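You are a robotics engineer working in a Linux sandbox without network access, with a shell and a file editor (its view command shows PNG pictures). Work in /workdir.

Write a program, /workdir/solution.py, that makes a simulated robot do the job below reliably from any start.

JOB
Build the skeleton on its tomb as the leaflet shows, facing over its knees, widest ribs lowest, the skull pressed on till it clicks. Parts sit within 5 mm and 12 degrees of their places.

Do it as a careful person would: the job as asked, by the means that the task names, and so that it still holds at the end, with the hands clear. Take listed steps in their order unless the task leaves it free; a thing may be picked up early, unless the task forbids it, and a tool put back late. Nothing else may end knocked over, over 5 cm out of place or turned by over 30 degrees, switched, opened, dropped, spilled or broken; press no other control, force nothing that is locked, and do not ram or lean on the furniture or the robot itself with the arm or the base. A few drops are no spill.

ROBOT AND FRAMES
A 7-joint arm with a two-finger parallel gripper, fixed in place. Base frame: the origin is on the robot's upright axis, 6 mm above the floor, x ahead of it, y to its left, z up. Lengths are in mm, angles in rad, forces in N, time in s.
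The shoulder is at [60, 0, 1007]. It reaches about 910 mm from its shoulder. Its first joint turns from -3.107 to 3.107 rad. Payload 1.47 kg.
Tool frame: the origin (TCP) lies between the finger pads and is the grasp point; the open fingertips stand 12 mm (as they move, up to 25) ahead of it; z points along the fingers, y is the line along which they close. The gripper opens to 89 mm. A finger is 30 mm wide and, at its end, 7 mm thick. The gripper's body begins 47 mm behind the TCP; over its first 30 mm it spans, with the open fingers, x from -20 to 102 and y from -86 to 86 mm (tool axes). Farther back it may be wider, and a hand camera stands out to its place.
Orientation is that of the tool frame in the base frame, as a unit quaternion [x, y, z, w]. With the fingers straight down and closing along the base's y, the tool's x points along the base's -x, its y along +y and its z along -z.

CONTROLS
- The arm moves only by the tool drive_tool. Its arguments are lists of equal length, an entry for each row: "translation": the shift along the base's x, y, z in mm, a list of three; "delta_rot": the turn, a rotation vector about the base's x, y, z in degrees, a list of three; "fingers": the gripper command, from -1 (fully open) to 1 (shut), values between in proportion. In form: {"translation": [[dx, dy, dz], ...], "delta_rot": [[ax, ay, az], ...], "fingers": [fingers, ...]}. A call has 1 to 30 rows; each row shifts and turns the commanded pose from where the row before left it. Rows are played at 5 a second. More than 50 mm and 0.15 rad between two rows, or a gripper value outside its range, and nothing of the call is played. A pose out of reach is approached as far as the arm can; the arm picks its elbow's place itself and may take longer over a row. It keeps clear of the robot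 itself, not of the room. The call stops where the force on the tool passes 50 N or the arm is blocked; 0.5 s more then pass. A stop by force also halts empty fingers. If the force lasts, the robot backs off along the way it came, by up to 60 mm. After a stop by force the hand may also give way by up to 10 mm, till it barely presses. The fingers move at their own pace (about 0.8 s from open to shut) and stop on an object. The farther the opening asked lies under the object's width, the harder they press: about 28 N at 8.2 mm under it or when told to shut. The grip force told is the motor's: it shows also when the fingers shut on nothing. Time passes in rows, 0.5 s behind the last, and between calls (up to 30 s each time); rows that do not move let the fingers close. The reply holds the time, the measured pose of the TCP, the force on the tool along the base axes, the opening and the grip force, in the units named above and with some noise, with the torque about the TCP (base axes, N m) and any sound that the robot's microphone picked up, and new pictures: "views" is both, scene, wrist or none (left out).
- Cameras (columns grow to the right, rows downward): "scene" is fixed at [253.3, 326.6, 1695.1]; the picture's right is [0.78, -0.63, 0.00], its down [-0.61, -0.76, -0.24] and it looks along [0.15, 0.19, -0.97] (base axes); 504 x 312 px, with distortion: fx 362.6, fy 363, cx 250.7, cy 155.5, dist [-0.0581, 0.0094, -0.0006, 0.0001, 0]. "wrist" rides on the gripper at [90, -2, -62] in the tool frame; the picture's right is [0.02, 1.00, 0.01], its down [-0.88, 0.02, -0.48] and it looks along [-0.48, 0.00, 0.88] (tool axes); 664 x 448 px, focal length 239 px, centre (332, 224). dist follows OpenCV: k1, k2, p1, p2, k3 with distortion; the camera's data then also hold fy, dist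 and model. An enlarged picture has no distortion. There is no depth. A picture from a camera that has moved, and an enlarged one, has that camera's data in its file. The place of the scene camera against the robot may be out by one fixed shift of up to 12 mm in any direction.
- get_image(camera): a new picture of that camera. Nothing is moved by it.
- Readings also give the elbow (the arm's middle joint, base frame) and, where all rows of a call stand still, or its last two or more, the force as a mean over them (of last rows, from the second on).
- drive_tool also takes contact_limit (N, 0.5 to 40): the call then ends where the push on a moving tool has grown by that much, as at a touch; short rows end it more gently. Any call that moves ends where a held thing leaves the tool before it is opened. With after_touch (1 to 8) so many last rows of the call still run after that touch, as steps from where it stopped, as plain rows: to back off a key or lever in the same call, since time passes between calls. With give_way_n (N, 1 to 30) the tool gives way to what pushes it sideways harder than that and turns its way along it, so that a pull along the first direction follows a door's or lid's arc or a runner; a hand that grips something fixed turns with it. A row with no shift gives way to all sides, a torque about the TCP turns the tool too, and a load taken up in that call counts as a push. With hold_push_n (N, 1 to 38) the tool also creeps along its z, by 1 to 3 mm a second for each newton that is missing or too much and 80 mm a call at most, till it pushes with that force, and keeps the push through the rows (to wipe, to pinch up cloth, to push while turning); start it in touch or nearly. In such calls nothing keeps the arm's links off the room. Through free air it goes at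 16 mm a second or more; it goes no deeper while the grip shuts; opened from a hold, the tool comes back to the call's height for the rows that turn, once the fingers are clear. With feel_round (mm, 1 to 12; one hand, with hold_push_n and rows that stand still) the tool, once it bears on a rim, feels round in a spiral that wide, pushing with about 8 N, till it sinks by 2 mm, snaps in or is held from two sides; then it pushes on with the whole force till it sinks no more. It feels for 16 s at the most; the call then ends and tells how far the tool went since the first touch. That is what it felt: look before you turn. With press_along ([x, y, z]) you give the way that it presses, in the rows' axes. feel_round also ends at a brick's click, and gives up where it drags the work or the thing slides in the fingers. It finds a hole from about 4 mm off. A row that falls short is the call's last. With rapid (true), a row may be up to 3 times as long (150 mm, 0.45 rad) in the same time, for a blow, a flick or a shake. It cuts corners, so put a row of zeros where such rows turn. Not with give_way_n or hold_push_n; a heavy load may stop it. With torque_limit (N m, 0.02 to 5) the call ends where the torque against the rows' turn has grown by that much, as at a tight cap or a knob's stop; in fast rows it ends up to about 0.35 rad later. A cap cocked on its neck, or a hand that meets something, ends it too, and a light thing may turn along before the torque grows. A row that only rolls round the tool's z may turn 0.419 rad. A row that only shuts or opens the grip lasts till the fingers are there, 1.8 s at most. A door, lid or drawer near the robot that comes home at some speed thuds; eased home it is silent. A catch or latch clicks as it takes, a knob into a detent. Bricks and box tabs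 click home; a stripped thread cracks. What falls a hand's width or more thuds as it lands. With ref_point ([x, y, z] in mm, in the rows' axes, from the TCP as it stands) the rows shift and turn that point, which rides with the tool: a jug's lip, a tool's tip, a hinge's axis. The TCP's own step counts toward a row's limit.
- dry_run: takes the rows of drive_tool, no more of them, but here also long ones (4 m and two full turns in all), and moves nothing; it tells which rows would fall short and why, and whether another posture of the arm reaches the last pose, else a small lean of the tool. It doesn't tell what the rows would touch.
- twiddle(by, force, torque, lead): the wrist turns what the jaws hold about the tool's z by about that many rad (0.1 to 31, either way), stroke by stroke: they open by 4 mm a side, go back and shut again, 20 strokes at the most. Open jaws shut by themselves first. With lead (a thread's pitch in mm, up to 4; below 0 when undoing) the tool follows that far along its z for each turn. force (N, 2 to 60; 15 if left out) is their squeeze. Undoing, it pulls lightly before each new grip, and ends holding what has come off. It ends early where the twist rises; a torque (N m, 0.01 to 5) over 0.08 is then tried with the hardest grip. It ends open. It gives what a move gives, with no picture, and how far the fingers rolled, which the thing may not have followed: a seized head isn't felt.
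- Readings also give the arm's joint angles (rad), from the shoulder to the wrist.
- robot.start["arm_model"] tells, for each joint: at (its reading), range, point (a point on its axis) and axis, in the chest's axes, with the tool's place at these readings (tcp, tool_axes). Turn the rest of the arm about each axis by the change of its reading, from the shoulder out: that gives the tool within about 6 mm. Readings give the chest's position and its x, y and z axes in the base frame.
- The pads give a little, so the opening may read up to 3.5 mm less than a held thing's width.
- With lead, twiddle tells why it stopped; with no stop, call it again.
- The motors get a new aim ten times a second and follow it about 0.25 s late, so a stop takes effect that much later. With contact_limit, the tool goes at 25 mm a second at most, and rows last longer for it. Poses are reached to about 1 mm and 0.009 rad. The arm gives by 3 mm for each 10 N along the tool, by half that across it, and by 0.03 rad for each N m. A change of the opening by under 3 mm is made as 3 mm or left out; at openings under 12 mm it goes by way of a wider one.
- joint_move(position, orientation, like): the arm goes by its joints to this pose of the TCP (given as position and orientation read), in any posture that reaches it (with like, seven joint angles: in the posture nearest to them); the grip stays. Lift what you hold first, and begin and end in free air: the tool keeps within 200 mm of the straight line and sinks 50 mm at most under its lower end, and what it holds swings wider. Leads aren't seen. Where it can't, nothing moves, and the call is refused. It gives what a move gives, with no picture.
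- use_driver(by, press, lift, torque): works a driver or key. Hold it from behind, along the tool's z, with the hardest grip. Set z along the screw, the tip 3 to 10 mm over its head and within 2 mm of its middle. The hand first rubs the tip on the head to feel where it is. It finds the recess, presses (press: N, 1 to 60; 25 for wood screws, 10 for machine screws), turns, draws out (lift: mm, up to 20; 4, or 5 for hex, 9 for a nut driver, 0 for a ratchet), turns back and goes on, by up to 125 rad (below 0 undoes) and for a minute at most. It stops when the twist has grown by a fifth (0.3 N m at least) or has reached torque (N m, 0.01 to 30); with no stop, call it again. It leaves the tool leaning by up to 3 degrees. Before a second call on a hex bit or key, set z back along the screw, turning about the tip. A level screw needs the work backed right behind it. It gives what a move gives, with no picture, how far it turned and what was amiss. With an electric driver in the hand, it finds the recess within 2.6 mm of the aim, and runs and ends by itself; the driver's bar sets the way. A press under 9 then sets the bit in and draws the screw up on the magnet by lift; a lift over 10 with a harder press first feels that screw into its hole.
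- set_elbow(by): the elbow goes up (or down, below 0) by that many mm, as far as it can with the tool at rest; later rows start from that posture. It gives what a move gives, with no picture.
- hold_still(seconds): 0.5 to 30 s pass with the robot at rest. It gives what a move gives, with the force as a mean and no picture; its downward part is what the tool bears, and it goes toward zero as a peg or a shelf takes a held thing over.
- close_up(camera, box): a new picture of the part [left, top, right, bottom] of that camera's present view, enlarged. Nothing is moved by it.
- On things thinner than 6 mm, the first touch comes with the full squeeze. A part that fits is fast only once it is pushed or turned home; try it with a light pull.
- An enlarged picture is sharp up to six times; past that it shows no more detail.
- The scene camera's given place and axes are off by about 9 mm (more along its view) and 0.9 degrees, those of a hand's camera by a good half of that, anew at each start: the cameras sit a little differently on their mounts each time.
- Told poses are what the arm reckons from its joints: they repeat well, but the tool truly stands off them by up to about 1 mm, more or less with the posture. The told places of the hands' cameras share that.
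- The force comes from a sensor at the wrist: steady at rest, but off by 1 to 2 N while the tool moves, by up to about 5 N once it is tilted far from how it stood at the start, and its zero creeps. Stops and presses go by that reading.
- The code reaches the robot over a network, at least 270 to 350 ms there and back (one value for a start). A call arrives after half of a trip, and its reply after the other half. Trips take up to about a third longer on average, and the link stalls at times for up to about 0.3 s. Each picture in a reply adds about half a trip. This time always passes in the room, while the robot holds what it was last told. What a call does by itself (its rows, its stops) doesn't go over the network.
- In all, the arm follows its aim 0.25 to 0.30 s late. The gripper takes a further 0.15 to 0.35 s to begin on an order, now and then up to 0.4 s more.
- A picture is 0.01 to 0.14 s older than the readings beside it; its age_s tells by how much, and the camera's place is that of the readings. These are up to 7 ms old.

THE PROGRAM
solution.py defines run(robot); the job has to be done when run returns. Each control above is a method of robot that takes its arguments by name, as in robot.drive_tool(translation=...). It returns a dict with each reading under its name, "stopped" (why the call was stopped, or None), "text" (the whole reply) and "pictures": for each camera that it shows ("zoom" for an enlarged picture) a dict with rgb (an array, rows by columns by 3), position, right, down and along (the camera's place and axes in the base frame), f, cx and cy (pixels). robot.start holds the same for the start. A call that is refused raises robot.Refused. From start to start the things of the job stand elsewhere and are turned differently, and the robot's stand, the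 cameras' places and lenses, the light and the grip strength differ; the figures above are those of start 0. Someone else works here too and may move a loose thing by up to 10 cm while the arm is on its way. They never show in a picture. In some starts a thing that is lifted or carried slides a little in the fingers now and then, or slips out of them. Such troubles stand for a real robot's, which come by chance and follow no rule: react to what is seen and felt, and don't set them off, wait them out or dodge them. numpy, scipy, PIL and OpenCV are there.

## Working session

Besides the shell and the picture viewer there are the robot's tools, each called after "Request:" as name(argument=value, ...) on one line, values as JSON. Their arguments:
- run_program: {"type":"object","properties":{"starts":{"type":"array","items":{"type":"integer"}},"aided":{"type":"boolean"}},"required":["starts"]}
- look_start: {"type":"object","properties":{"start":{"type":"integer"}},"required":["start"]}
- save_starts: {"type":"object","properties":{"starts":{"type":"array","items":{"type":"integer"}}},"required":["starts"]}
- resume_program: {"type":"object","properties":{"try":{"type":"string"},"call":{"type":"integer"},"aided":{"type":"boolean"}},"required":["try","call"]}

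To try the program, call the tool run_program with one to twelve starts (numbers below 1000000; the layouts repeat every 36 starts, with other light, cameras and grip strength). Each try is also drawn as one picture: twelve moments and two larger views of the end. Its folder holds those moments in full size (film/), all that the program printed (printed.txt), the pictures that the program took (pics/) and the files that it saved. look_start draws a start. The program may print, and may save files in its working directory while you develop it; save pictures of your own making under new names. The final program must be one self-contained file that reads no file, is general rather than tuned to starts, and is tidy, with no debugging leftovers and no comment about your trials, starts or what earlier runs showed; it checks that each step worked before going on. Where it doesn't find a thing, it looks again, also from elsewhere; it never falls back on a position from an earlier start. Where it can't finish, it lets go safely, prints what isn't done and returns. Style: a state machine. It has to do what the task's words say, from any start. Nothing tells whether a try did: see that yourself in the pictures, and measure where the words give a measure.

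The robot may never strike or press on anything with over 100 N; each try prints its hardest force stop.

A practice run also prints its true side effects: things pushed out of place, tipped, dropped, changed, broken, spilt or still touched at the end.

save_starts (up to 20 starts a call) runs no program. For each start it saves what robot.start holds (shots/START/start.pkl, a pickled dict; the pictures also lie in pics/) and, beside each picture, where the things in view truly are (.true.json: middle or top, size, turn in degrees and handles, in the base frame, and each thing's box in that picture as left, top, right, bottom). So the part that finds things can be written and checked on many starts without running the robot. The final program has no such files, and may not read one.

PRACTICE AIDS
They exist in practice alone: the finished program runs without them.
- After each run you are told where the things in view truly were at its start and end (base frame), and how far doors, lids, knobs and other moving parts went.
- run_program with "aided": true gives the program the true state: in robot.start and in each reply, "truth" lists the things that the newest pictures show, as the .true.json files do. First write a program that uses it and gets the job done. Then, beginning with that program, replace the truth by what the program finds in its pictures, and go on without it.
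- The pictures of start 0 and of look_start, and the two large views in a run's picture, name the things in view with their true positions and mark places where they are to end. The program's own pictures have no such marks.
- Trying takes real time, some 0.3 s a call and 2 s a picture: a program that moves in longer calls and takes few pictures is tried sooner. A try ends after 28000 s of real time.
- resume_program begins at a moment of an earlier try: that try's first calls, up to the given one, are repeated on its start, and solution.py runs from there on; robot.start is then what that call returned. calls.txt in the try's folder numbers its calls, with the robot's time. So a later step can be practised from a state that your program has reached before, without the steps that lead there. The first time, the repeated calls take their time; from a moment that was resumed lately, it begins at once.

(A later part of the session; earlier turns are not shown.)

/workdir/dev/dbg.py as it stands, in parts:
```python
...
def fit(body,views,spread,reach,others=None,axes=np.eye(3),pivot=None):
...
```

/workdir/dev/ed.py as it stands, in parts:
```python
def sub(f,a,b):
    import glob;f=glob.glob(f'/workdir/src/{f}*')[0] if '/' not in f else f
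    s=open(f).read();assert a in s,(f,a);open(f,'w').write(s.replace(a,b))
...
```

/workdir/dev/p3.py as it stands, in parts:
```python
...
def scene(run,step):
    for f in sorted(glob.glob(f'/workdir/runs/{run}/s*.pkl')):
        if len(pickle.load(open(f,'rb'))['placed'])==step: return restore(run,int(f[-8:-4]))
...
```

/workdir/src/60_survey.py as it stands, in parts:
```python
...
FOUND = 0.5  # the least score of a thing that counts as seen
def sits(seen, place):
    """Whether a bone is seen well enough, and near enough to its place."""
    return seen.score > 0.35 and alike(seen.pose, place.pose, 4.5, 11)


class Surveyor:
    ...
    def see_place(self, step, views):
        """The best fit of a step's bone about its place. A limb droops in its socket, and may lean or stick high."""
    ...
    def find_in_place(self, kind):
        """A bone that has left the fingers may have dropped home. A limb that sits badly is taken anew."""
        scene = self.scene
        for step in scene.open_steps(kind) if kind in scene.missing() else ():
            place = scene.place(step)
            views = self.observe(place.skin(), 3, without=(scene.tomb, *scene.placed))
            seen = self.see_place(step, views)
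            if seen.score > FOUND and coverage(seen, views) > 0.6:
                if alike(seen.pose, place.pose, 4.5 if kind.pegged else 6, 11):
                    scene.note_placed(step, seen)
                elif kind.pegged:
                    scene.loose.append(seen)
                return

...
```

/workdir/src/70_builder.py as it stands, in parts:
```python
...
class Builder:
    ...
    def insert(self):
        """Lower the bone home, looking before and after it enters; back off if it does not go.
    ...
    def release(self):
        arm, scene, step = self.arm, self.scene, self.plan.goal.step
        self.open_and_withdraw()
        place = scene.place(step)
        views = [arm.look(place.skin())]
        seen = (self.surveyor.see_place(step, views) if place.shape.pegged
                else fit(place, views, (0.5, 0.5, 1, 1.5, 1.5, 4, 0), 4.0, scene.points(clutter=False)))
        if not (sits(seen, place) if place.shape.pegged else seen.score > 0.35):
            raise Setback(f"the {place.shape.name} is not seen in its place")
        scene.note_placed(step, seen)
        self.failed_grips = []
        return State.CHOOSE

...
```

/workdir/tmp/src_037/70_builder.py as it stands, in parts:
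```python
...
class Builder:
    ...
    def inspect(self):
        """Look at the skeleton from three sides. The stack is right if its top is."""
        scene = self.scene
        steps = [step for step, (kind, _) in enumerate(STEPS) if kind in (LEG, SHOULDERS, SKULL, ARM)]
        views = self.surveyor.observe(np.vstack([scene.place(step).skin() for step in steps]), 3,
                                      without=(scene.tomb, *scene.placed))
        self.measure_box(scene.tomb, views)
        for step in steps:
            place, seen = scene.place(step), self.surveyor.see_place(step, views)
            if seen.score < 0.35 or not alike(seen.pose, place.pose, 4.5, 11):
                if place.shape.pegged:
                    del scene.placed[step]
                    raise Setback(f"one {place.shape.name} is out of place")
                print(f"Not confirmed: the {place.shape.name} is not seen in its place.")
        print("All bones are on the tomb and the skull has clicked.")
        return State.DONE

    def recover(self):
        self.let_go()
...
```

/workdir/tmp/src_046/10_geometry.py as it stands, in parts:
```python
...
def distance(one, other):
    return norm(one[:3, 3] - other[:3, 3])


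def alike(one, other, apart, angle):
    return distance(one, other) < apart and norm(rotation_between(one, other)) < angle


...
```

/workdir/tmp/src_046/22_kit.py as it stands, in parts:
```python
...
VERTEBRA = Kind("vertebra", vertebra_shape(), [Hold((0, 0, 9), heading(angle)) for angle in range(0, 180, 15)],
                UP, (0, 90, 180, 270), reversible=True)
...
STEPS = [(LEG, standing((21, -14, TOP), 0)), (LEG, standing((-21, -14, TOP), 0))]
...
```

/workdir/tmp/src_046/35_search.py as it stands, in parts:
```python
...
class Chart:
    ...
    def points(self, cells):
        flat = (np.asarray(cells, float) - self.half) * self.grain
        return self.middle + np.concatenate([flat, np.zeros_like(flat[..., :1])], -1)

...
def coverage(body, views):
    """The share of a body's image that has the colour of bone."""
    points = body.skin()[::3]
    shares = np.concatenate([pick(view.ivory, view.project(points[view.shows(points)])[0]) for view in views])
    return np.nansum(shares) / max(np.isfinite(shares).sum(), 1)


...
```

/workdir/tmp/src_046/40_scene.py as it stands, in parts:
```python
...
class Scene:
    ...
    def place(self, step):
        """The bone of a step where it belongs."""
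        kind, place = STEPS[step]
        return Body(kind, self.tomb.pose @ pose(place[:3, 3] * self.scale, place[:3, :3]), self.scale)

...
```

```bash
cd /workdir && cp -r src tmp/src_051 && python3 - <<'E'
import sys;sys.path.insert(0,'dev')
from ed import *
sub('60','''        """A bone that has left the fingers may have dropped home. A limb that sits badly is taken anew."""
''','''        """A bone that has left the fingers may have dropped home, unless it is its twin beneath that shows there.
        A limb that sits badly is taken anew."""
''')
sub('60','''            if seen.score > FOUND and coverage(seen, views) > 0.6:
                if alike(''','''            twin = self.see_place(step - 1, views).score if kind is STEPS[step - 1][0] is VERTEBRA else 0
            if seen.score > max(FOUND, twin) and coverage(seen, views) > 0.6:
                if alike(''')
sub('70','''        seen = (self.surveyor.see_place(step, views) if place.shape.pegged
                else fit(place, views, (0.5, 0.5, 1, 1.5, 1.5, 4, 0), 4.0, scene.points(clutter=False)))
        if not (sits(seen, place) if place.shape.pegged else seen.score > 0.35):
''','''        if place.shape.pegged:
            seen = self.surveyor.see_place(step, views)
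            home = sits(seen, place)
        else:
            seen = fit(place, views, (0.5, 0.5, 1, 1.5, 1.5, 4, 0), 4.0, scene.points(clutter=False))
            home = seen.score > 0.35 and distance(seen.pose, place.pose) < 7
        if not home:
''')
E
awk 'length>120' src/*.py; ./mk.sh dev/dbg.py; grep -n "def distance" -A4 src/10_geometry.py; grep -n "def alike" -A4 src/10_geometry.py; cat dev/drop.py
```

```text
64:def distance(one, other):
65-    return norm(one[:3, 3] - other[:3, 3])
66-
67-
68-def alike(one, other, apart, angle):
68:def alike(one, other, apart, angle):
69-    return distance(one, other) < apart and norm(rotation_between(one, other)) < angle
70-
71-
72-def between(start, end, share):


# ======== practice only: open the fingers on the way, to exercise the recovery
_rng=np.random.default_rng(0);_left=[None];_todo=[]
_SETS=[[1,3,6,11],[0,2,8,10],[1,4,7,11],[0,4,8,11],[2,3,5,10]]
_carry=Builder.carry
def _carry2(self):
    if self.step in _todo and self.plan.goal.step is not None:
        _todo.remove(self.step);_left[0]=int(_rng.integers(3,12 if self.step<2 else 22))
    try: return _carry(self)
    finally:
        if _left[0] is not None: _todo.append(self.step+1)
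        _left[0]=None
Builder.carry=_carry2
_lu=Builder.lined_up;_once=[]
def _lined(self,within):
    ok=_lu(self,within)
    if ok and within>2 and self.step in _once and self.plan.goal.step is not None: _once.remove(self.step);_left[0]=2
    return ok
Builder.lined_up=_lined
class _Dropper:
    def __init__(s,r): s._r=r;s.start=r.start;s.Refused=r.Refused
    def __getattr__(s,n): return getattr(s._r,n)
    def drive_tool(s,**k):
        n=len(k['fingers'])
        if _left[0] is None: return s._r.drive_tool(**k)
        if _left[0]>n: _left[0]-=n;return s._r.drive_tool(**k)
        m=_left[0];_left[0]=None
        r=s._r.drive_tool(**{a:b[:m] if isinstance(b,list) else b for a,b in k.items()});z=[[0,0,0]]*12
        r=s._r.drive_tool(translation=z,delta_rot=z,fingers=[max(-1,1-2*(r['opening']+16)/88.9)]*6+[1]*6)
        r['stopped']=f'INJECTED left the tool at {r["position"]}';return r
_run2=run
def run(robot):
    global _rng
    seed=int(abs(robot.start['position'][0])*10);_rng=np.random.default_rng(seed);_todo.extend(_SETS[seed%len(_SETS)]);_p('drops',_todo)
    _run2(_Dropper(robot))
```

Request:
run_program(starts=[110])

```text
start 110: the program ran to its end; ended at 1042 s after 527 calls; force stops 0; side effects: none; picture: runs/052_start110/film.png
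truly, at the start (base frame, mm): stone tomb middle [643.0, 305.0, 822.0], turned 115.0 degrees; pelvis middle [322.0, 293.0, 740.0], turned -85.0 degrees; vertebra middle [378.0, 208.0, 736.0], turned -139.0 degrees; vertebra middle [484.0, 290.0, 736.0], turned 13.0 degrees; wide rib ring middle [481.0, 104.0, 737.0], turned -108.0 degrees; middle rib ring middle [553.0, 173.0, 737.0], turned 52.0 degrees; narrow rib ring middle [423.0, 180.0, 737.0], turned 141.0 degrees; shoulder bone middle [706.0, 233.0, 737.0], turned -156.0 degrees; skeleton leg middle [307.0, 410.0, 776.0], turned -31.0 degrees; skeleton arm middle [365.0, 468.0, 829.0], turned -31.0 degrees; skeleton leg middle [349.0, 385.0, 776.0], turned -31.0 degrees; skeleton arm middle [388.0, 507.0, 829.0], turned -31.0 degrees; skull middle [411.0, 334.0, 754.0], turned -155.0 degrees; limb holder middle [368.0, 466.0, 766.0], turned -31.0 degrees; pumpkin knob middle [337.0, 606.0, 745.0], turned 147.0 degrees
truly, at the end (base frame, mm): stone tomb middle [643.0, 305.0, 822.0], turned 115.0 degrees; pelvis middle [630.0, 299.0, 813.0], turned -65.0 degrees; wide rib ring middle [643.0, 305.0, 853.0], turned 115.0 degrees; middle rib ring middle [642.0, 305.0, 867.0], turned 115.0 degrees; narrow rib ring middle [641.0, 304.0, 882.0], turned 115.0 degrees; shoulder bone middle [630.0, 299.0, 896.0], turned -65.0 degrees; skeleton leg middle [696.0, 306.0, 776.0], turned 115.0 degrees; skeleton arm middle [655.0, 247.0, 929.0], turned -65.0 degrees; skeleton leg middle [678.0, 346.0, 776.0], turned 115.0 degrees; skeleton arm middle [606.0, 351.0, 929.0], turned 115.0 degrees; skull middle [633.0, 300.0, 927.0], turned 114.0 degrees; skeleton leaflet middle [709.0, 527.0, 860.0], turned -52.0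 degrees; limb holder middle [368.0, 466.0, 766.0], turned -31.0 degrees; pumpkin knob middle [337.0, 606.0, 745.0], turned 147.0 degrees; lantern roof middle [441.0, 753.0, 762.0], turned -62.0 degrees; battery candle middle [334.0, 716.0, 767.0], turned 132.0 degrees
All bones are on the tomb and the skull has clicked.
```

```bash
cd /workdir && cat runs/052_start110/printed.txt; grep -n "see_place vertebra\|!!" runs/052_start110/log.txt; cat src/00_about.py src/10_geometry.py src/25_hand.py src/50_arm.py
```

```text
All bones are on the tomb and the skull has clicked.
"""Builds the skeleton kit on its tomb.

The hand camera finds the tomb, the limb holder and the bones by fitting their shapes to the edges
in its pictures. For each step of the leaflet a grip and a clear way are planned; the bone is seen
again under the hand, in the fingers and in its place. After a setback the table is looked over anew.
The state machine, Builder, is at the end of the file.
"""

import itertools
from collections import Counter
from dataclasses import dataclass, replace
from enum import Enum, auto
from functools import cached_property
from typing import NamedTuple

import cv2
import numpy as np
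from scipy import ndimage
from scipy.optimize import least_squares
from scipy.spatial import ConvexHull, cKDTree
from scipy.spatial.transform import Rotation

UP = np.array([0.0, 0.0, 1.0])
inv = np.linalg.inv
norm = np.linalg.norm


# ---------------------------------------------------------------- geometry
# A pose is a 4 x 4 matrix. Lengths are in mm, angles in degrees unless said otherwise.

def pose(position=(0, 0, 0), rotation=None):
    result = np.eye(4)
    result[:3, 3] = position
    if rotation is not None:
        result[:3, :3] = rotation
    return result


def shift(x=0.0, y=0.0, z=0.0):
    return pose((x, y, z))


def turn(axis, degrees):
    return pose(rotation=Rotation.from_euler(axis, degrees, degrees=True).as_matrix())


def standing(position, yaw):
    return pose(position) @ turn("z", yaw)


def turn_about(point, rotation_vector):
    return pose(point, Rotation.from_rotvec(rotation_vector, degrees=True).as_matrix()) @ pose(-np.asarray(point))


def apply(frame, points):
    return np.asarray(points, float) @ frame[:3, :3].T + frame[:3, 3]


def yaw_of(frame):
    return bearing_of(frame[:, 0])


def lean_of(frame):
    return np.degrees(np.arccos(np.clip(frame[2, 2], -1, 1)))


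def rotation_between(start, end):
    """The rotation vector (base axes, degrees) that takes one pose's axes to another's."""
    return Rotation.from_matrix(end[:3, :3] @ start[:3, :3].T).as_rotvec(degrees=True)


def distance(one, other):
    return norm(one[:3, 3] - other[:3, 3])


def alike(one, other, apart, angle):
    return distance(one, other) < apart and norm(rotation_between(one, other)) < angle


def between(start, end, share):
    """The start pose, shifted by a share of the way to the end pose."""
    return pose(share * (end[:3, 3] - start[:3, 3])) @ start


def worst(costs):
    """The highest of the costs; none is worked out after an endless one."""
    highest = 0.0
    for cost in costs:
        highest = max(highest, cost)
        if highest == np.inf:
            break
    return highest


def flat_tree(points):
    return cKDTree(points[:, :2])


def flat_gap(tree, points):
    """The least distance, seen from above and up to 100, between a tree's points and others."""
    return min(tree.query(points[:, :2], distance_upper_bound=100)[0].min(initial=100), 100)


def wrap(degrees):
    return (degrees + 180.0) % 360.0 - 180.0


def unit(vectors):
    return vectors / np.maximum(norm(vectors, axis=-1, keepdims=True), 1e-9)


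def heading(degrees):
    return np.array([np.cos(np.radians(degrees)), np.sin(np.radians(degrees)), 0.0])


def bearing_of(vector):
    return np.degrees(np.arctan2(vector[1], vector[0]))


def circle(count):
    angles = np.arange(count) * 2 * np.pi / count
    return np.c_[np.cos(angles), np.sin(angles)]


# ---------------------------------------------------------------- the gripper and the arm

def tip_reach(opening):
    """How far the fingertips stand ahead of the TCP; they swing on 55 mm links."""
    return np.sqrt(55.0 ** 2 - (opening / 2 - 9.0) ** 2) - 30.0


def finger_boxes(opening):
    """Boxes (low corner, high corner; tool frame) round the fingers and their links."""
    half, tip = opening / 2, tip_reach(opening)
    boxes = [((-15.5, half, tip - 41), (15.5, half + 7, tip)),
             ((-9, half + 7, tip - 48), (9, half + 14, tip - 8)),
             ((-16, half + 4, tip - 56), (16, half + 22, tip - 39)),
             ((-16, half + 4, tip - 68), (16, half + 33, tip - 50)),
             ((-16, min(half + 6, 14 + half / 3), -95), (16, max(half + 45, 60), tip - 62))]
    boxes += [((a[0], -b[1], a[2]), (b[0], -a[1], b[2])) for a, b in boxes]
    return np.array(boxes, float)


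def swept_boxes(openings):
    """Boxes round the room that the fingers take on their way between the openings."""
    boxes = np.array([finger_boxes(opening) for opening in openings])
    return np.stack([boxes[:, :, 0].min(0), boxes[:, :, 1].max(0)], 1)


def body_boxes(lens):
    """Boxes round the gripper's body, the wrist, and the camera whose lens is at the given place."""
    x, y, z = lens
    return np.array([((-26, -42, -75), (26, 42, -47)), ((-32, -52, -105), (32, 52, -70)),
                     ((-38, -52, -155), (38, 52, -105)), ((-46, -46, -300), (46, 46, -150)),
                     ((-58, -17, -122), (-30, 17, -82)),
                     ((x - 18, y - 14, z - 42), (x + 18, y + 14, z - 3)),
                     ((55, min(y, 0) - 7, z - 56), (x, max(y, 0) + 7, z - 22)),
                     ((30, min(y, 0) - 7, -135), (60, max(y, 0) + 7, -98))], float)


def gap_to_boxes(points, boxes):
    """The least distance from points to boxes, up to 25; below zero if a point lies inside one."""
    low, high = boxes[:, 0].min(0) - 25, boxes[:, 1].max(0) + 25
    for axis in (1, 0, 2):
        points = points[(points[:, axis] > low[axis]) & (points[:, axis] < high[axis])]
    if not len(points):
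        return 25.0
    middle, half = boxes.mean(1).astype(np.float32), np.ptp(boxes, axis=1).astype(np.float32) / 2
    beyond = np.abs(points.T.astype(np.float32)[:, None] - middle.T[..., None]) - half.T[..., None]
    deepest = beyond.max(0).min()
    return float(deepest if deepest < 0 else min(25.0, np.sqrt((np.maximum(beyond, 0) ** 2).sum(0).min())))


def lowest_corner(tool, boxes):
    return tool[2, 3] + (boxes * tool[2, :3]).min(1).sum(1).min()


class Kinematics:
    """The arm's joints, from the model that the robot tells at the start."""

    def __init__(self, start):
        model = start["arm_model"]
        chest = pose(start["chest position"], np.array(start["chest axes"]).T)
        self.zero = np.array(model["at"])
        self.low, self.high = np.array(model["range"]).T
        self.points = apply(chest, model["point"])
        self.axes = unit(np.array(model["axis"]) @ chest[:3, :3].T)
        self.crosses = np.array([np.cross(np.eye(3), axis) for axis in self.axes])
        self.tool = chest @ pose(model["tcp"], Rotation.from_matrix(np.array(model["tool_axes"]).T).as_matrix())
        self.shoulder = self.points[1]

    def bearing(self, point):
        return bearing_of(point - self.shoulder)

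    def reach(self, points):
        return norm((points - self.shoulder)[..., :2], axis=-1)

    def forward(self, joints):
        """The tool's pose, and a point on each joint's axis and its direction."""
        angles = (joints - self.zero)[:, None, None]
        turns = np.eye(3) + np.sin(angles) * self.crosses + (1 - np.cos(angles)) * (self.crosses @ self.crosses)
        rotation, offset, points, axes = np.eye(3), np.zeros(3), [], []
        for point, axis, joint in zip(self.points, self.axes, turns):
            points.append(rotation @ point + offset)
            axes.append(rotation @ axis)
            rotation = rotation @ joint
            offset = points[-1] - rotation @ point
        return pose(offset, rotation) @ self.tool, np.array(points), np.array(axes)

    def follow(self, tool, joints):
        """The joint angles for a pose that are near the given ones and have the same third, or None."""
        joints, free = np.array(joints), [0, 1, 3, 4, 5, 6]
        joints[3] = max(joints[3], 0.7)
        for _ in range(25):
            now, points, axes = self.forward(joints)
            error = np.r_[(tool[:3, 3] - now[:3, 3]) / 300, np.radians(rotation_between(now, tool))]
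            if np.abs(error).max() < 1e-3:
                return joints if joints[3] > 0.55 else None
            slopes = np.c_[np.cross(axes, now[:3, 3] - points) / 300, axes][free]
            step = np.linalg.solve(slopes @ slopes.T + 1e-3 * np.eye(6), slopes @ error)
            joints[free] += step * min(1.0, 0.5 / np.abs(step).max())
        return None

    def solve(self, tool, swivel=0.0, leeway=0.08):
        """The joint angles for a pose with the third joint at swivel (rad), or None. They keep a leeway (rad)
        to the ends of their ranges, the elbow bent, and the hand off the robot's stand."""
        wrist = apply(tool, (0, 0, -247))
        bearing, (x, y, z) = self.bearing(wrist), (self.shoulder - wrist) @ tool[:3, :3]
        if np.hypot(np.hypot(x, y) - 76, z) > 647 or self.reach(wrist) < 190 or self.reach(tool[:3, 3]) < 240:
            return None
        roll = wrap(bearing - np.degrees(np.arctan2(tool[0, 1], -tool[1, 1])))
        joints = self.follow(tool, (np.radians(bearing) - 0.6 * swivel, 0.3 + 0.6 * abs(swivel), swivel,
                                    1.5, -0.8 * swivel, 1.3, np.radians(roll)))
        if joints is None or max(abs(joints[0]), np.radians(abs(bearing))) > 1.85 or joints[3] < 0.62:
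            return None
        joints[6] = np.radians(wrap(np.degrees(joints[6])))
        return joints if min((joints - self.low).min(), (self.high - joints).min()) > leeway else None


def hand_pose(position, camera_side, tilt=0.0):
    """The tool pointing down, its camera toward a heading and then raised by a tilt."""
    return standing(position, camera_side) @ turn("y", -tilt) @ turn("x", 180)


# ---------------------------------------------------------------- the robot's controls

class Setback(Exception):
    """A step did not work out."""


def camera_pose(picture):
    axes = np.array([picture["right"], picture["down"], picture["along"]], float).T
    return pose(picture["position"], Rotation.from_matrix(axes).as_matrix())


class Arm:
    """Moves the tool through the scene and takes pictures with the hand camera."""

    WIDEST = 88.9

    def __init__(self, robot, scene):
        self.robot, self.scene = robot, scene
        self.model = Kinematics(robot.start)
        self.fingers = -1.0
        self.held = None  # the bone in the fingers, in the tool's frame
        self.clicked = False  # the skull has clicked home and not popped off since
        self.note(robot.start)
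        self.aim, self.unloaded = self.tool, self.force
        self.lens = robot.start["pictures"]["wrist"]
        self.mount = inv(self.tool) @ camera_pose(self.lens)
        self.correction = np.eye(4)

    def note(self, reply):
        self.tool = pose(reply["position"], Rotation.from_quat(reply["orientation"]).as_matrix())
        self.joints = np.array(reply["joint angles"], float)
        self.opening = float(reply["opening"])
        self.force = np.array(reply.get("mean force", reply["force"]), float)
        heard = str(reply.get("heard"))
        self.clicked = (self.clicked or "click" in heard or "snap" in heard) and "pop" not in heard
        if "left the tool" in str(reply.get("stopped")):
            self.held = None
        return reply

    @property
    def push(self):
        """The force on the tool, less what was read when it bore nothing."""
        return self.force - self.unloaded

    def drive(self, *targets, stride=40.0, still=2, **options):
        """Move straight from pose to pose, stride mm in a row. Tells whether it got there."""
        rows, start = [], self.aim
        for target in targets:
            way, twist = target[:3, 3] - self.aim[:3, 3], rotation_between(self.aim, target)
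            count = int(np.ceil(max(norm(way) / stride, norm(twist) / 8.0, 1e-3)))
            rows += [np.r_[way, twist] / count] * count
            self.aim = target
        rows = np.array(rows + [np.zeros(6)] * still)
        for batch in np.array_split(rows, -(-len(rows) // 30)):
            reply = self.note(self.robot.drive_tool(
                translation=batch[:, :3].tolist(), delta_rot=batch[:, 3:].tolist(),
                fingers=[self.fingers] * len(batch), **options))
            if reply["stopped"] or any("out of reach" in key for key in reply):
                along = unit(self.aim[:3, 3] - start[:3, 3])
                on_line = pose(along * (along @ (self.tool - self.aim)[:3, 3])) @ self.aim
                touched = "row's line" in str(reply["stopped"]) and alike(on_line, self.tool, 1.8, 3)
                self.aim = on_line if touched else self.tool
                return False
        return True

    def settle(self, target):
        """Go to a pose in free air; the moves that follow make up for how far the tool stands off it."""
        self.drive(target, stride=8)
        self.aim = self.tool

    def creep(self, target, stride, limit=7):
        """Go gently toward a pose, on past passing touches. Tells how far the tool stays short of it."""
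        way = unit((target - self.tool)[:3, 3])
        for _ in range(5):
            before = self.tool
            if self.drive(target, stride=stride, contact_limit=limit) or way @ (self.tool - before)[:3, 3] < 0.7:
                break
        return way @ (target - self.tool)[:3, 3]

    def ease(self, height):
        """Go up or down a little, giving way to what pushes the tool sideways."""
        sideways = np.clip(0.4 * self.push[:2], -1.5, 1.5)
        return self.drive(shift(*sideways, height) @ self.aim, stride=max(1.3, abs(height) / 2))

    def draw_out(self):
        """Lift a peg out of its socket without taking the socket along, or else go back down."""
        start = self.aim
        for attempt in range(16):
            sticks = self.push[2] < -2.5
            if self.tool[2, 3] > start[2, 3] + 17 and not sticks:
                return True
            self.ease(-2.5 if sticks else 3 if attempt < 2 else 5)
        self.drive(start, stride=2)
        return False

    def set_opening(self, opening):
        """Ask for an opening; the fingers go there during the next rows."""
        self.fingers = float(np.clip(1 - 2 * opening / self.WIDEST, -1, 1))

    def move_fingers(self, opening):
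        self.set_opening(opening)
        self.drive(still=6)

    def move_joints(self, tools, joints):
        """Go by the joints to the last of the poses, in the given posture; failing that, go through the poses."""
        try:
            reply = self.note(self.robot.joint_move(
                position=tools[-1][:3, 3].tolist(), like=joints.tolist(),
                orientation=Rotation.from_matrix(tools[-1][:3, :3]).as_quat().tolist()))
        except self.robot.Refused:
            return self.drive(*tools, still=0)
        self.aim = self.tool if reply["stopped"] else tools[-1]
        return not reply["stopped"]

    def pace(self, gap):
        """How to drive past things that are so far away."""
        return {"stride": 20 if self.held else 35} if gap > NARROW else {"stride": 5, "contact_limit": 8}

    def carry_through(self, tools, joints, gap):
        """Go slowly through the poses, then bring the elbow round in steps so small that the tool stays put."""
        if not self.drive(*tools, still=0, **self.pace(gap / 2)):
            return False
        postures = np.linspace(self.joints, joints, int(abs(self.joints[2] - joints[2]) / 0.16 + 1.3))
        return all(self.move_joints(tools[-1:], posture) for posture in postures[1:])

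    def cross(self, stretch):
        """Go along a stretch part by part: by the joints, if the hand is empty and has room."""
        gently = self.held or stretch.gap <= 2 * NARROW
        count = int(np.ptp(stretch.joints[:, :6], axis=0).max() / (0.4 if gently else 1.2)) + 1
        for part in np.array_split(np.arange(1, len(stretch.tools)), count):
            way = stretch.tools[part[0]:part[-1] + 1], stretch.joints[part[-1]]
            if not (self.carry_through(*way, stretch.gap) if gently else self.move_joints(*way)):
                return False
        return True

    def travel(self, target, swivel=0.0):
        """Go to a pose by a clear way, or feel along a narrow one, and arrive with the given swivel of the elbow."""
        load = self.held.skin()[::3] if self.held else ()
        openings = self.opening, self.opening if self.held else (1 - self.fingers) * self.WIDEST / 2
        up, across, down = Planner(self, self.scene).route(self.aim, self.joints, target, swivel, openings, load)
        if not (self.drive(*up.tools[1:], still=0, **self.pace(up.gap)) and self.cross(across)
                and self.drive(*down.tools[-2::-1], still=3, **self.pace(down.gap))):
            lost = len(load) and not self.held
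            raise Setback("the bone has slipped out" if lost else "the hand was stopped on its way")
        self.aim = self.tool

    def view(self, picture):
        told = camera_pose(picture)
        return View(picture, told @ self.correction, told @ inv(self.mount), self.opening)

    def calibrate(self, pictures, tools):
        mount = np.mean([inv(tool) @ camera_pose(picture) for picture, tool in zip(pictures, tools)], 0)
        self.mount = pose(mount[:3, 3], Rotation.from_matrix(mount[:3, :3]).as_matrix())
        self.correction = camera_correction([self.view(picture) for picture in pictures])

    def look(self, points, margin=10.0):
        """An enlarged picture of the part of the view that holds the points, and a margin in mm."""
        local = apply(inv(self.tool @ self.mount @ self.correction), points)
        depth = np.maximum(local[:, 2:], 20.0)
        size = np.array(self.lens["rgb"].shape[1::-1], float)
        low = np.maximum(self.lens["f"] * ((local[:, :2] - margin) / depth).min(0) + size / 2, 0)
        high = np.minimum(self.lens["f"] * ((local[:, :2] + margin) / depth).max(0) + size / 2, size)
        half = size / 2 * np.clip(((high - low) / size).max(), 1 / 6, 1)
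        middle = np.clip((low + high) / 2, half, size - half)
        reply = self.robot.close_up(camera="wrist", box=np.r_[middle - half, middle + half].tolist())
        return self.view(reply["pictures"]["zoom"])
```

```bash
cd /workdir && cat src/45_planner.py
```

```text
# ---------------------------------------------------------------- planning

HOVER = 55.0        # the hand waits this far from a grip
AIM_HEIGHT = 12.0   # a bone is lined up this far over the post or socket
PLAY = 11.0         # the fingers open this much wider than a bone
LOOKOUT = 390.0     # the camera's height over the table when it looks round
EASY_REACH = 665.0  # the post must not be farther from the shoulder
NARROW = 6.0        # the hand feels its way where it has no more room than this
STEEPEST = 62.0     # the most that the hand leans
DOWN = turn("x", 180)


@dataclass(eq=False)
class Grip:
    """The tool's pose in a bone's frame, the width between the pads and the middle of the
    hold in the tool's frame."""
    tool: np.ndarray
    width: float
    middle: np.ndarray
    cost: float

    @property
    def opening(self):
        return min(self.width + PLAY, Arm.WIDEST)


@dataclass(eq=False)
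class Goal:
    """Where a bone is to go, for a step of the leaflet or for the meantime. It slides so far down the post
    or into a socket."""
    pose: np.ndarray
    step: int = None
    slide: float = 0.0
    cost: float = 0.0

    @property
    def retreat(self):
        return max(self.slide + AIM_HEIGHT, HOVER)


@dataclass
class Plan:
    bone: Body
    grip: Grip
    goal: Goal
    pick_swivel: float
    place_swivel: float
    aside: float
    cost: float


@dataclass
class Stretch:
    """A part of a way: the tool's poses, the joints along it, and how near it comes to anything."""
    tools: list
    joints: list
    gap: float


def cheapest(options):
    return min(filter(None, options), key=lambda option: option.cost, default=None)


def raised(tool, height):
    return shift(z=height) @ tool


def drawn_back(tool, length):
    return tool @ shift(z=-length)


def lifted_off(tool):
    return [drawn_back(raised(tool, 5), share * HOVER) for share in (0, 0.25, 0.5, 1)]


def aiming(tool, goal, aside):
    """The tool over its place, and so far aside that the camera sees past the bone."""
    return pose((goal.slide + AIM_HEIGHT) * UP - aside * unit(tool[:3, 0] * (1, 1, 0))) @ tool


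def grips(bone, table):
    """The ways to take a bone from above as it lies, with the fingertips as deep as its seat and the table let them."""
    skin, upward = bone.shape.skin() * bone.scale, bone.pose[2, :3]
    for hold, side, angle in itertools.product(bone.shape.holds, (1, -1), range(0, 360, 5)):
        across = side * unit(np.array(hold.line, float))
        if abs(across @ upward) < 0.14:
            across = unit(across - (across @ upward) * upward)
        sideways = unit(np.cross(UP if abs(across[2]) < 0.9 else Y, across))
        axes = np.c_[sideways, across, np.cross(sideways, across)]
        held = pose(np.array(hold.point) * bone.scale, axes) @ turn("y", angle)
        lying = shift(z=-table) @ bone.pose @ held
        if lean_of(lying @ DOWN) > STEEPEST or abs(lying[2, 1]) > 0.45:
            continue
        local = apply(inv(held), skin)
        x, y, z = local[np.abs(local[:, 1]) < hold.span].T
        on_line = max(np.ptp(y[np.hypot(x, z) < 4.0]), THINNEST * bone.scale)
        floors = np.array([lying[2], held[2] if lean_of(held @ DOWN) <= STEEPEST and hold.point[2] > 0 else lying[2]])
        unseen = 3 * (1 - held[:3, :3] @ unit(np.array([0.76, 0, -0.65])) @ bone.shape.best_seen_from)
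        for along in (0, -5, 5, -9, 9) + (-12, 12) * bone.shape.pegged:
            room = floors[:, 3] - along * floors[:, 0] - np.abs(floors[:, :2]) @ (15.5, (on_line + PLAY) / 2 + 8)
            deepest = min(hold.depth, ((room - 1.3) / -floors[:, 2]).min())
            for depth in np.arange(deepest, 1.8 if bone.shape.pegged else 3.0, -3.0):
                covered = y[(np.abs(x + along) < 15.5) & (z < depth + 0.5) & (z > depth - 41)]
                width = max(np.ptp(covered), THINNEST * bone.scale)
                if width < min(on_line + 2.5, Arm.WIDEST - 4):
                    middle = np.array([along, 0, tip_reach(width) - depth])
                    yield Grip(held @ shift(y=(covered.min() + covered.max()) / 2) @ pose(-middle), width, middle,
                               hold.cost + unseen + 4 / (15.5 - abs(along)) + 6 / depth)


def better_attitudes(bone):
    """The attitudes to put a bone down in: a limb on its side, another bone as it lies or more upright."""
    if bone.shape.pegged:
        flat = "xy".index(bone.shape.tumbles_about)
        tipped = [bone.pose @ turn("yx"[flat], angle) for angle in (0, 90, -90)]
        return [attitude for attitude in tipped if abs(attitude[2, flat]) > 0.95] or [bone.pose]
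    axis = unit(np.cross(bone.pose[:3, 2], UP)) if lean_of(bone.pose) < 160 else bone.pose[:3, 0]
    return [turn_about(bone.position, angle * axis) @ bone.pose
            for angle in np.unique(np.minimum((0, 56, 90, 120), round(lean_of(bone.pose))))]


class Planner:
    """Finds grips, postures and ways that keep clear of the scene, less the given bodies."""

    def __init__(self, arm, scene, *without, reserved=np.zeros((0, 3))):
        self.model, self.scene, self.mount = arm.model, scene, arm.mount
        self.body = body_boxes(arm.mount[:3, 3])
        self.known = np.r_[scene.points(*without, clutter=False), reserved]
        self.everything = cKDTree(np.r_[self.known, scene.clutter])

    def gaps(self, points, tool, *openings):
        """How far the pads, and how far the rest of the hand, are from the points and the table."""
        local, fingers = apply(inv(tool), points), swept_boxes(openings)
        pads, links, body = (min(gap_to_boxes(local, boxes), lowest_corner(tool, boxes) - self.scene.table)
                             for boxes in (fingers[::5], np.delete(fingers, (0, 5), 0), self.body))
        return pads, min(links, body - 2.5)

    def gap_to(self, points):
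        """How far the points are from everything."""
        return self.everything.query(points, distance_upper_bound=100)[0].min()

    def tightness(self, tool, opening):
        """What it costs to have the hand at a pose: endless if it touches something known."""
        pads, rest = self.gaps(self.known, tool, opening)
        if min(pads, rest) < 1.1:
            return np.inf
        rough = self.gaps(self.scene.clutter, tool, opening)[1]
        return 0.12 * max(8 - rest, 0) + 0.3 * max(8 - rough, 0)

    def shut_in(self, tool, opening):
        """Whether the hand can leave a pose neither upward nor along its own axis."""
        return all(worst(self.tightness(leave(tool, length), opening) for length in range(20, 161, 20)) == np.inf
                   for leave in (raised, drawn_back))

    def forearm_gap(self, joints):
        points = self.model.forward(joints)[1]
        spine = np.r_[np.linspace(points[3], points[5], 10), np.linspace(points[5], points[6], 3)[:2]]
        return self.gap_to(spine) - 60

    def posture(self, *tools):
        """The cost of passing through the poses and the least swivel of the elbow for it. A wrist
        that is about straight is the last resort."""
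        for bend, swivel in itertools.product((0.42, -1.2), (0.0, 0.7, -0.7, 1.1, -1.1, 1.35, -1.35, 1.5, -1.5)):
            rolls = []
            for tool in tools:
                joints = self.model.solve(tool, swivel, 0.3)
                if joints is None or joints[5] < bend or self.forearm_gap(joints) < 10:
                    break
                rolls.append(joints[6])
            if len(rolls) == len(tools) and np.ptp(rolls) < 1.0:
                return 0.8 * abs(swivel) + 3 * (bend < 0), swivel
        return np.inf, None

    def taking(self, bone, grip):
        """The cost of a pick, and the swivel for it."""
        tool = bone.pose @ grip.tool
        hover = drawn_back(tool, HOVER)
        cost = worst(self.tightness(between(tool, hover, share), grip.opening) for share in (0, 0.25, 0.5, 1))
        if cost == np.inf or self.gaps(bone.skin(), tool, grip.width)[1] < 1:
            return np.inf, None
        if any(min(self.gaps(bone.skin(), between(tool, hover, share), grip.opening)) < 1 for share in (0.2, 0.4, 0.7)):
            return np.inf, None
        strain, swivel = self.posture(tool, hover)
        return (np.inf, None) if swivel is None or self.shut_in(hover, grip.opening) else (cost + strain, swivel)

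    def placing(self, bone, grip, goal):
        """The cost of putting a bone at a goal, the swivel for it and how far aside to aim from."""
        tool = goal.pose @ grip.tool
        tools = [raised(tool, height) for height in np.arange(0, goal.slide + AIM_HEIGHT + 12, 12)]
        tools += [drawn_back(tool, share * goal.retreat) for share in (0.3, 1.0)]
        cost = worst(self.tightness(passed, grip.opening - 4) for passed in tools)
        eye, skin = apply(grip.tool, self.mount[:3, 3]), bone.shape.skin() * bone.scale
        shadow = eye + (skin - eye) * (skin[:, 2].min() - AIM_HEIGHT - eye[2]) / np.minimum(skin[:, 2:] - eye[2], -1)
        for aside in (np.clip((shadow @ unit(eye * (1, 1, 0))).max() + 14, 15, 50), 0.0) if cost < np.inf else ():
            aim = aiming(tool, goal, aside)
            load = apply(aim @ inv(grip.tool), skin[::3])
            if self.tightness(aim, grip.width) < np.inf and (not aside or self.gap_to(load) > 6):
                strain, swivel = self.posture(tool, aim, tools[-1])
                if strain < np.inf and not self.shut_in(tools[-1], grip.opening):
                    blind = bone.shape.pegged and self.hidden(goal.pose[:3, 3], apply(aim, self.mount[:3, 3]), 4)
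                    return cost + strain + (aside == 0) + 3 * blind, swivel, aside
        return np.inf, None, None

    def plan(self, bone, goals, failed=()):
        """The best way to take a bone to one of the goals, unlike the failed grips if possible, or None."""
        options, table = [], self.scene.table
        for grip in grips(bone, table):
            cost = grip.cost + lean_of(bone.pose @ grip.tool @ DOWN) ** 2 / 4000
            cost += 2 * sum(norm(rotation_between(grip.tool, other.tool)) < 15 for other in failed)
            fingers = finger_boxes(grip.opening - 4)
            for goal in goals:
                tool = goal.pose @ grip.tool
                if lean_of(tool @ DOWN) <= STEEPEST and lowest_corner(tool, fingers) > table:
                    care = 15 if bone.shape is VERTEBRA and goal.slide else 1  # it rolls unless it falls flat
                    options.append((cost + goal.cost + care * lean_of(tool @ DOWN) ** 2 / 4000, grip, goal))
        best, picks, rivals = None, {}, 0
        for cost, grip, goal in sorted(options, key=lambda option: option[0]):
            if best and (cost > best.cost - 0.2 or rivals > 400):
                break
            if grip not in picks:
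                picks[grip] = self.taking(bone, grip)
            cost += picks[grip][0]
            if cost < (best.cost if best else np.inf):
                rivals += best is not None
                more, swivel, aside = self.placing(bone, grip, goal)
                if cost + more < (best.cost if best else np.inf):
                    best = Plan(bone, grip, goal, picks[grip][1], swivel, aside, cost + more)
        return best

    def free_goals(self, bone, attitudes, heights=(0,)):
        """Goals on clear parts of the table in easy reach, for a bone in any of the attitudes."""
        scene, chart = self.scene, self.scene.chart
        free = np.minimum(chart.distances(np.r_[self.everything.data, scene.leg_room()]), scene.inland + 10)
        merit = np.minimum(free, 100) - 0.15 * np.abs(self.model.reach(chart.grid) - 500)
        merit -= 0.03 * norm(chart.grid - bone.middle, axis=2)
        goals = []
        for rank in range(2):
            spot = chart.peak(merit)
            merit[norm(chart.grid - spot, axis=2) < 60] = -np.inf
            for attitude, yaw, height in itertools.product(attitudes, range(-135, 181, 45), heights):
                goals.append(Goal(resting(bone, turn("z", yaw) @ attitude, spot + height * UP),
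                                  cost=lean_of(attitude) / 10 + rank + abs(yaw) / 300 + height / 4))
        return goals

    def holder_goals(self, bone):
        """Goals for a limb in those sockets of the holder where it has room."""
        holder, skin = self.scene.holder, bone.shape.skin()
        places = [holder.pose @ standing(mouth * bone.scale, yaw)
                  for mouth in HOLDER_SOCKETS for yaw in range(0, 360, 90)]
        above_peg = skin[(skin[:, 2] > 3) | (norm(skin, axis=1) > 20)] * bone.scale
        return [Goal(place, slide=PEG_LENGTH * bone.scale) for place in places
                if bone.shape.pegged and self.gap_to(apply(raised(place, 3), above_peg)) > 4]

    def plan_aside(self, bone, final_goals, failed):
        """A plan to put a limb into the holder, else a bone on the table, if possible so that it can go on."""
        in_holder = self.holder_goals(bone)
        on_table = self.free_goals(bone, better_attitudes(bone), (0,) if bone.shape.pegged else (0, 5, 13))
        for goals, onward in ((list(in_holder), final_goals), (on_table, final_goals + in_holder)):
            plans = []
            while len(plans) < 16 and (plan := self.plan(bone, goals, failed)):
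                righted = lean_of(plan.goal.pose) < lean_of(bone.pose) - 20 and not bone.shape.pegged
                if righted or self.plan(bone.at(plan.goal.pose), onward):
                    return plan
                plans.append(plan)
                goals.remove(plan.goal)
        return cheapest(plans)

    def tomb_move(self):
        """The least move that brings the tomb in easy reach with room for its legs: the tool at
        the post before and after."""
        scene, tomb = self.scene, self.scene.tomb
        post = tomb.point(POST)
        farthest = max(EASY_REACH - 10, self.model.reach(post) - 38)
        foot = tomb.skin()[TOMB.skin()[:, 2] < 1]
        bulk = np.vstack([foot] + [scene.built(step).skin() for step in scene.placed])[::2]
        room, all_things, fixed = scene.leg_room()[::3], flat_tree(self.everything.data), flat_tree(scene.fixtures())
        margin = min(6, flat_gap(all_things, bulk))
        moves = itertools.product(range(-90, 91, 10), range(-90, 91, 10), range(-81, 82, 9))
        for x, y, yaw in sorted(moves, key=lambda move: (np.hypot(*move[:2]) / 45) ** 4 + (move[2] / 30) ** 4):
            way = np.array([x, y, 0])
            motions = [standing(post + share * way, share * yaw) @ pose(-post) for share in (1, 0.7, 0.4)]
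            if (self.model.reach(post + way) > farthest or flat_gap(fixed, apply(motions[0], room)) < 12
                    or scene.edge_distance(apply(motions[0], bulk)).min() < 5
                    or any(flat_gap(all_things, apply(motion, bulk)) < margin for motion in motions)):
                continue
            for side in (0, 180, 90, 270):
                tool = hand_pose(post - 20 * UP, yaw_of(tomb.pose) + side)
                tools = (tool, motions[0] @ tool, raised(tool, HOVER), raised(motions[0] @ tool, HOVER))
                if self.posture(*tools)[0] == 0 and worst(self.tightness(passed, 30) for passed in tools) < 0.5:
                    return tools[:2]
        return None

    def way_out(self):
        """A chart of how hard it is to bring a bone from each cell into the open and in easy reach."""
        scene, chart = self.scene, self.scene.chart
        things = self.everything.data
        free = np.minimum.reduce([chart.distances(things[things[:, 2] > scene.table + 25]),
                                  2.5 * chart.distances(things) + 8, scene.inland])
        effort = 3 * np.maximum(90 - free, 0) + 0.6 * np.maximum(np.abs(self.model.reach(chart.grid) - 500) - 50, 0)
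        toll = chart.grain * (0.2 + (20 / np.maximum(free, 4)) ** 2)
        for rank in (1, 2) * 50:
            neighbours = ndimage.minimum_filter(effort, footprint=ndimage.generate_binary_structure(2, rank))
            effort = np.minimum(effort, neighbours + toll)
        return effort

    def touches(self, bone, on_top, dice):
        """Poses of the shut fingers on top of a bone or low behind it, and the ways in which they can move it."""
        skin, ways = bone.skin(), np.c_[circle(24), np.zeros(24)]
        around = flat_tree(skin).query_ball_point(skin[:, :2], 5)
        tops = skin[[point[2] > skin[near, 2].max() - 0.5 for point, near in zip(skin, around)]]
        for _ in range(4000):
            tilt, roll = dice.choice((0, 0, 20, -20, 40, -40, 60, -60), 2)
            attitude, way = hand_pose((0, 0, 0), dice.uniform(0, 360), tilt) @ turn("x", roll), dice.choice(ways)
            slope, behind = attitude[2, :2], skin[np.argmin(skin @ way)]
            lowest = np.where(np.abs(slope) > 0.01, -np.sign(slope), dice.uniform(-0.7, 0.7, 2)) * (14, 6)
            point = dice.choice(tops) if on_top else np.r_[(behind - 18 * way)[:2], skin[:, 2].min() + 4]
            tool = pose(point) @ attitude @ pose(-np.r_[lowest, tip_reach(0)])
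            if (lean_of(tool @ DOWN) <= STEEPEST and self.can_stroke(tool)
                    and all(min(self.gaps(skin, passed, 0)) > 1 for passed in lifted_off(tool))):
                yield tool, ways if on_top else [way]

    def can_stroke(self, *tools):
        """Whether the shut fingers can pass through the poses and be lifted off the last."""
        return (worst(self.tightness(passed, 0) for passed in [tools[-1]] + lifted_off(tools[-1])) < 1
                and self.posture(*tools, lifted_off(tools[0])[-1])[0] < np.inf
                and not self.shut_in(lifted_off(tools[-1])[-1], 0))

    def nudge(self, bone, on_top, dice):
        """A stroke of the shut fingers that drags or pushes a bone into the open: its first and last pose."""
        effort, skin, strokes = self.way_out(), bone.skin()[::5], []
        for start, ways in itertools.islice(self.touches(bone, on_top, dice), 30 if on_top else 200):
            for way in ways:
                moves = np.arange(0, 121, 6)[:, None] * way
                efforts = [pick(effort, self.scene.chart.cells(skin + move)).mean() for move in moves]
                for count, move in enumerate(moves, 0 if on_top else -2):
                    end = pose(move) @ start
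                    if (count > 0 and efforts[count] > min(efforts[:count]) + 5) or self.tightness(end, 0) >= 1:
                        break
                    if count > 1:
                        strokes.append((efforts[count] + count + lean_of(start @ DOWN) / 5, start, end))
        strokes.sort(key=lambda stroke: stroke[0])
        return next((stroke[1:] for stroke in strokes if self.can_stroke(*stroke[1:])), None)

    def clearance(self, tool, openings, load):
        """How far the hand, between the openings, and its load (points in the tool's frame) are from everything."""
        gap = min(self.gaps(self.everything.data, tool, *openings))
        if len(load):
            points = apply(tool, load)
            gap = min(gap, self.everything.query(points, distance_upper_bound=30)[0].min(),
                      points[:, 2].min() - self.scene.table)
        return gap

    def ramp(self, tool, other, solve, level, openings, load):
        """A clear way from a pose to a level: up, aslant or back along the hand or, with a load, toward the
        other pose and then down. None if the level is out of reach."""
        rise, outward = level - tool[2, 3], heading(self.model.bearing(tool[:3, 3]))
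        ways = [[tool, pose(max(rise, 0) * UP + length * outward) @ tool]
                for length in (0, -40, 40, -80, 100, -140, -200)]
        ways.append([tool, drawn_back(tool, max(rise, 0) / max(-tool[2, 2], 0.4))])
        if len(load) and rise < -30:
            sides = [pose(length * heading(bearing_of((other - tool)[:3, 3]) + off)) @ tool
                     for length in (60, 100, 140) for off in (0, 35, -35)]
            ways = [[tool, side, raised(side, rise)] for side in sides
                    if min(self.clearance(raised(side, share * rise), openings, load) for share in (1, 0.7, 0.4)) > 15]
        best = None
        for way in ways:
            joints = [solve(corner) for corner in way[1:]]
            if all(angles is not None for angles in joints):
                passed = [between(one, next_one, share) for one, next_one in zip(way, way[1:])
                          for share in np.linspace(0, 1, int(distance(one, next_one) / 15) + 2)[1:]]
                gap = min(self.clearance(place, openings, load) for place in passed)
                if best is None or gap > max(best.gap, 0) + 1:
                    best = Stretch(way, joints, gap)
                if gap > NARROW:
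                    break
        return best

    def across(self, start, end, steps, straight):
        """The poses at the steps of the joints, with the TCP on a straight line if that is asked for and in reach."""
        tools = [start] + [self.model.forward(step)[0] for step in steps[1:-1]] + [end]
        line = [pose(point, tool[:3, :3]) for point, tool in zip(np.linspace(start, end, len(steps))[:, :3, 3], tools)]
        return line if straight and all(self.model.follow(*pair) is not None for pair in zip(line, steps)) else tools

    def route(self, start, joints, end, swivel, openings, load):
        """The lowest clear way from pose to pose, so that a bone has not far to fall, while the fingers go from
        the first opening to the second. Gives the stretches from the start to a level, across, and from the end."""
        best, floor = None, min(start[2, 3], end[2, 3])
        lowest, wanted = (floor, 15) if len(load) else (max(floor, self.scene.table + 150), 22)
        for level in np.arange(lowest, max(lowest, self.scene.table + 420) + 1, 25):
            up = self.ramp(start, end, lambda tool: self.model.follow(tool, joints), level, openings, load)
            down = self.ramp(end, start, lambda tool: self.model.solve(tool, swivel), level, openings[1:], load)
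            if up and down:
                count = int((np.abs(down.joints[-1] - up.joints[-1]) * (30, 30, 15, 20, 12, 15, 8)).max()) + 2
                steps = np.linspace(up.joints[-1], down.joints[-1], count)
                tools = self.across(up.tools[-1], down.tools[-1], steps, len(load) > 0)
                gap = min(*(self.forearm_gap(step) + wanted - 10 for step in steps),
                          *(self.clearance(tool, (0, *openings), load) for tool in tools))
                spare = min(up.gap - 1, down.gap - 1, gap - wanted)
                if best is None or spare > best[0]:
                    best = spare, up, Stretch(tools, steps, gap), down
                if spare > 0:
                    break
        if best is None:
            raise Setback("the arm has no way there")
        return best[1:]

    def hidden(self, point, eye, radius):
        """Whether something stands between the eye and a thing of that radius at a point."""
        sight = point + unit(eye - point) * np.arange(2.3 * radius, min(norm(eye - point), 300), radius / 2.5)[:, None]
        return self.everything.query(sight, distance_upper_bound=radius)[0].min() < radius

    def in_view(self, point, tool):
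        x, y, z = apply(inv(tool @ self.mount), point)
        return abs(x) < 0.9 * z and -0.65 * z < y < 0.2 * z

    def lookout(self, point, eyes):
        """A high pose from which the camera sees a point, from another side than the given eyes did, or None."""
        sides = [UP] + [unit(heading(angle) + slope * UP) for slope in (2.2, 1.15) for angle in range(0, 360, 30)]

        def cost(side):
            alike = sum(np.exp(6 * (side @ unit(eye - point) - 1)) for eye in eyes)
            return 2 * alike - side[2] + 1.5 * sum(self.hidden(point, point + LOOKOUT * side, size) for size in (8, 25))

        for side in sorted(sides, key=cost):
            eye = point + side * (self.scene.table + LOOKOUT - point[2]) / side[2]
            for twist, tilt in itertools.product((0, 70, -70, 125, -125), (30, 10, 50)):
                tool = hand_pose((0, 0, 0), self.model.bearing(eye) + twist, tilt)
                tool[:3, 3] = eye - apply(tool, self.mount[:3, 3])
                if (self.in_view(point, tool) and self.clearance(tool, (0, Arm.WIDEST), ()) > 20
                        and self.model.solve(tool, leeway=0.3) is not None):
                    return tool
        return None
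```

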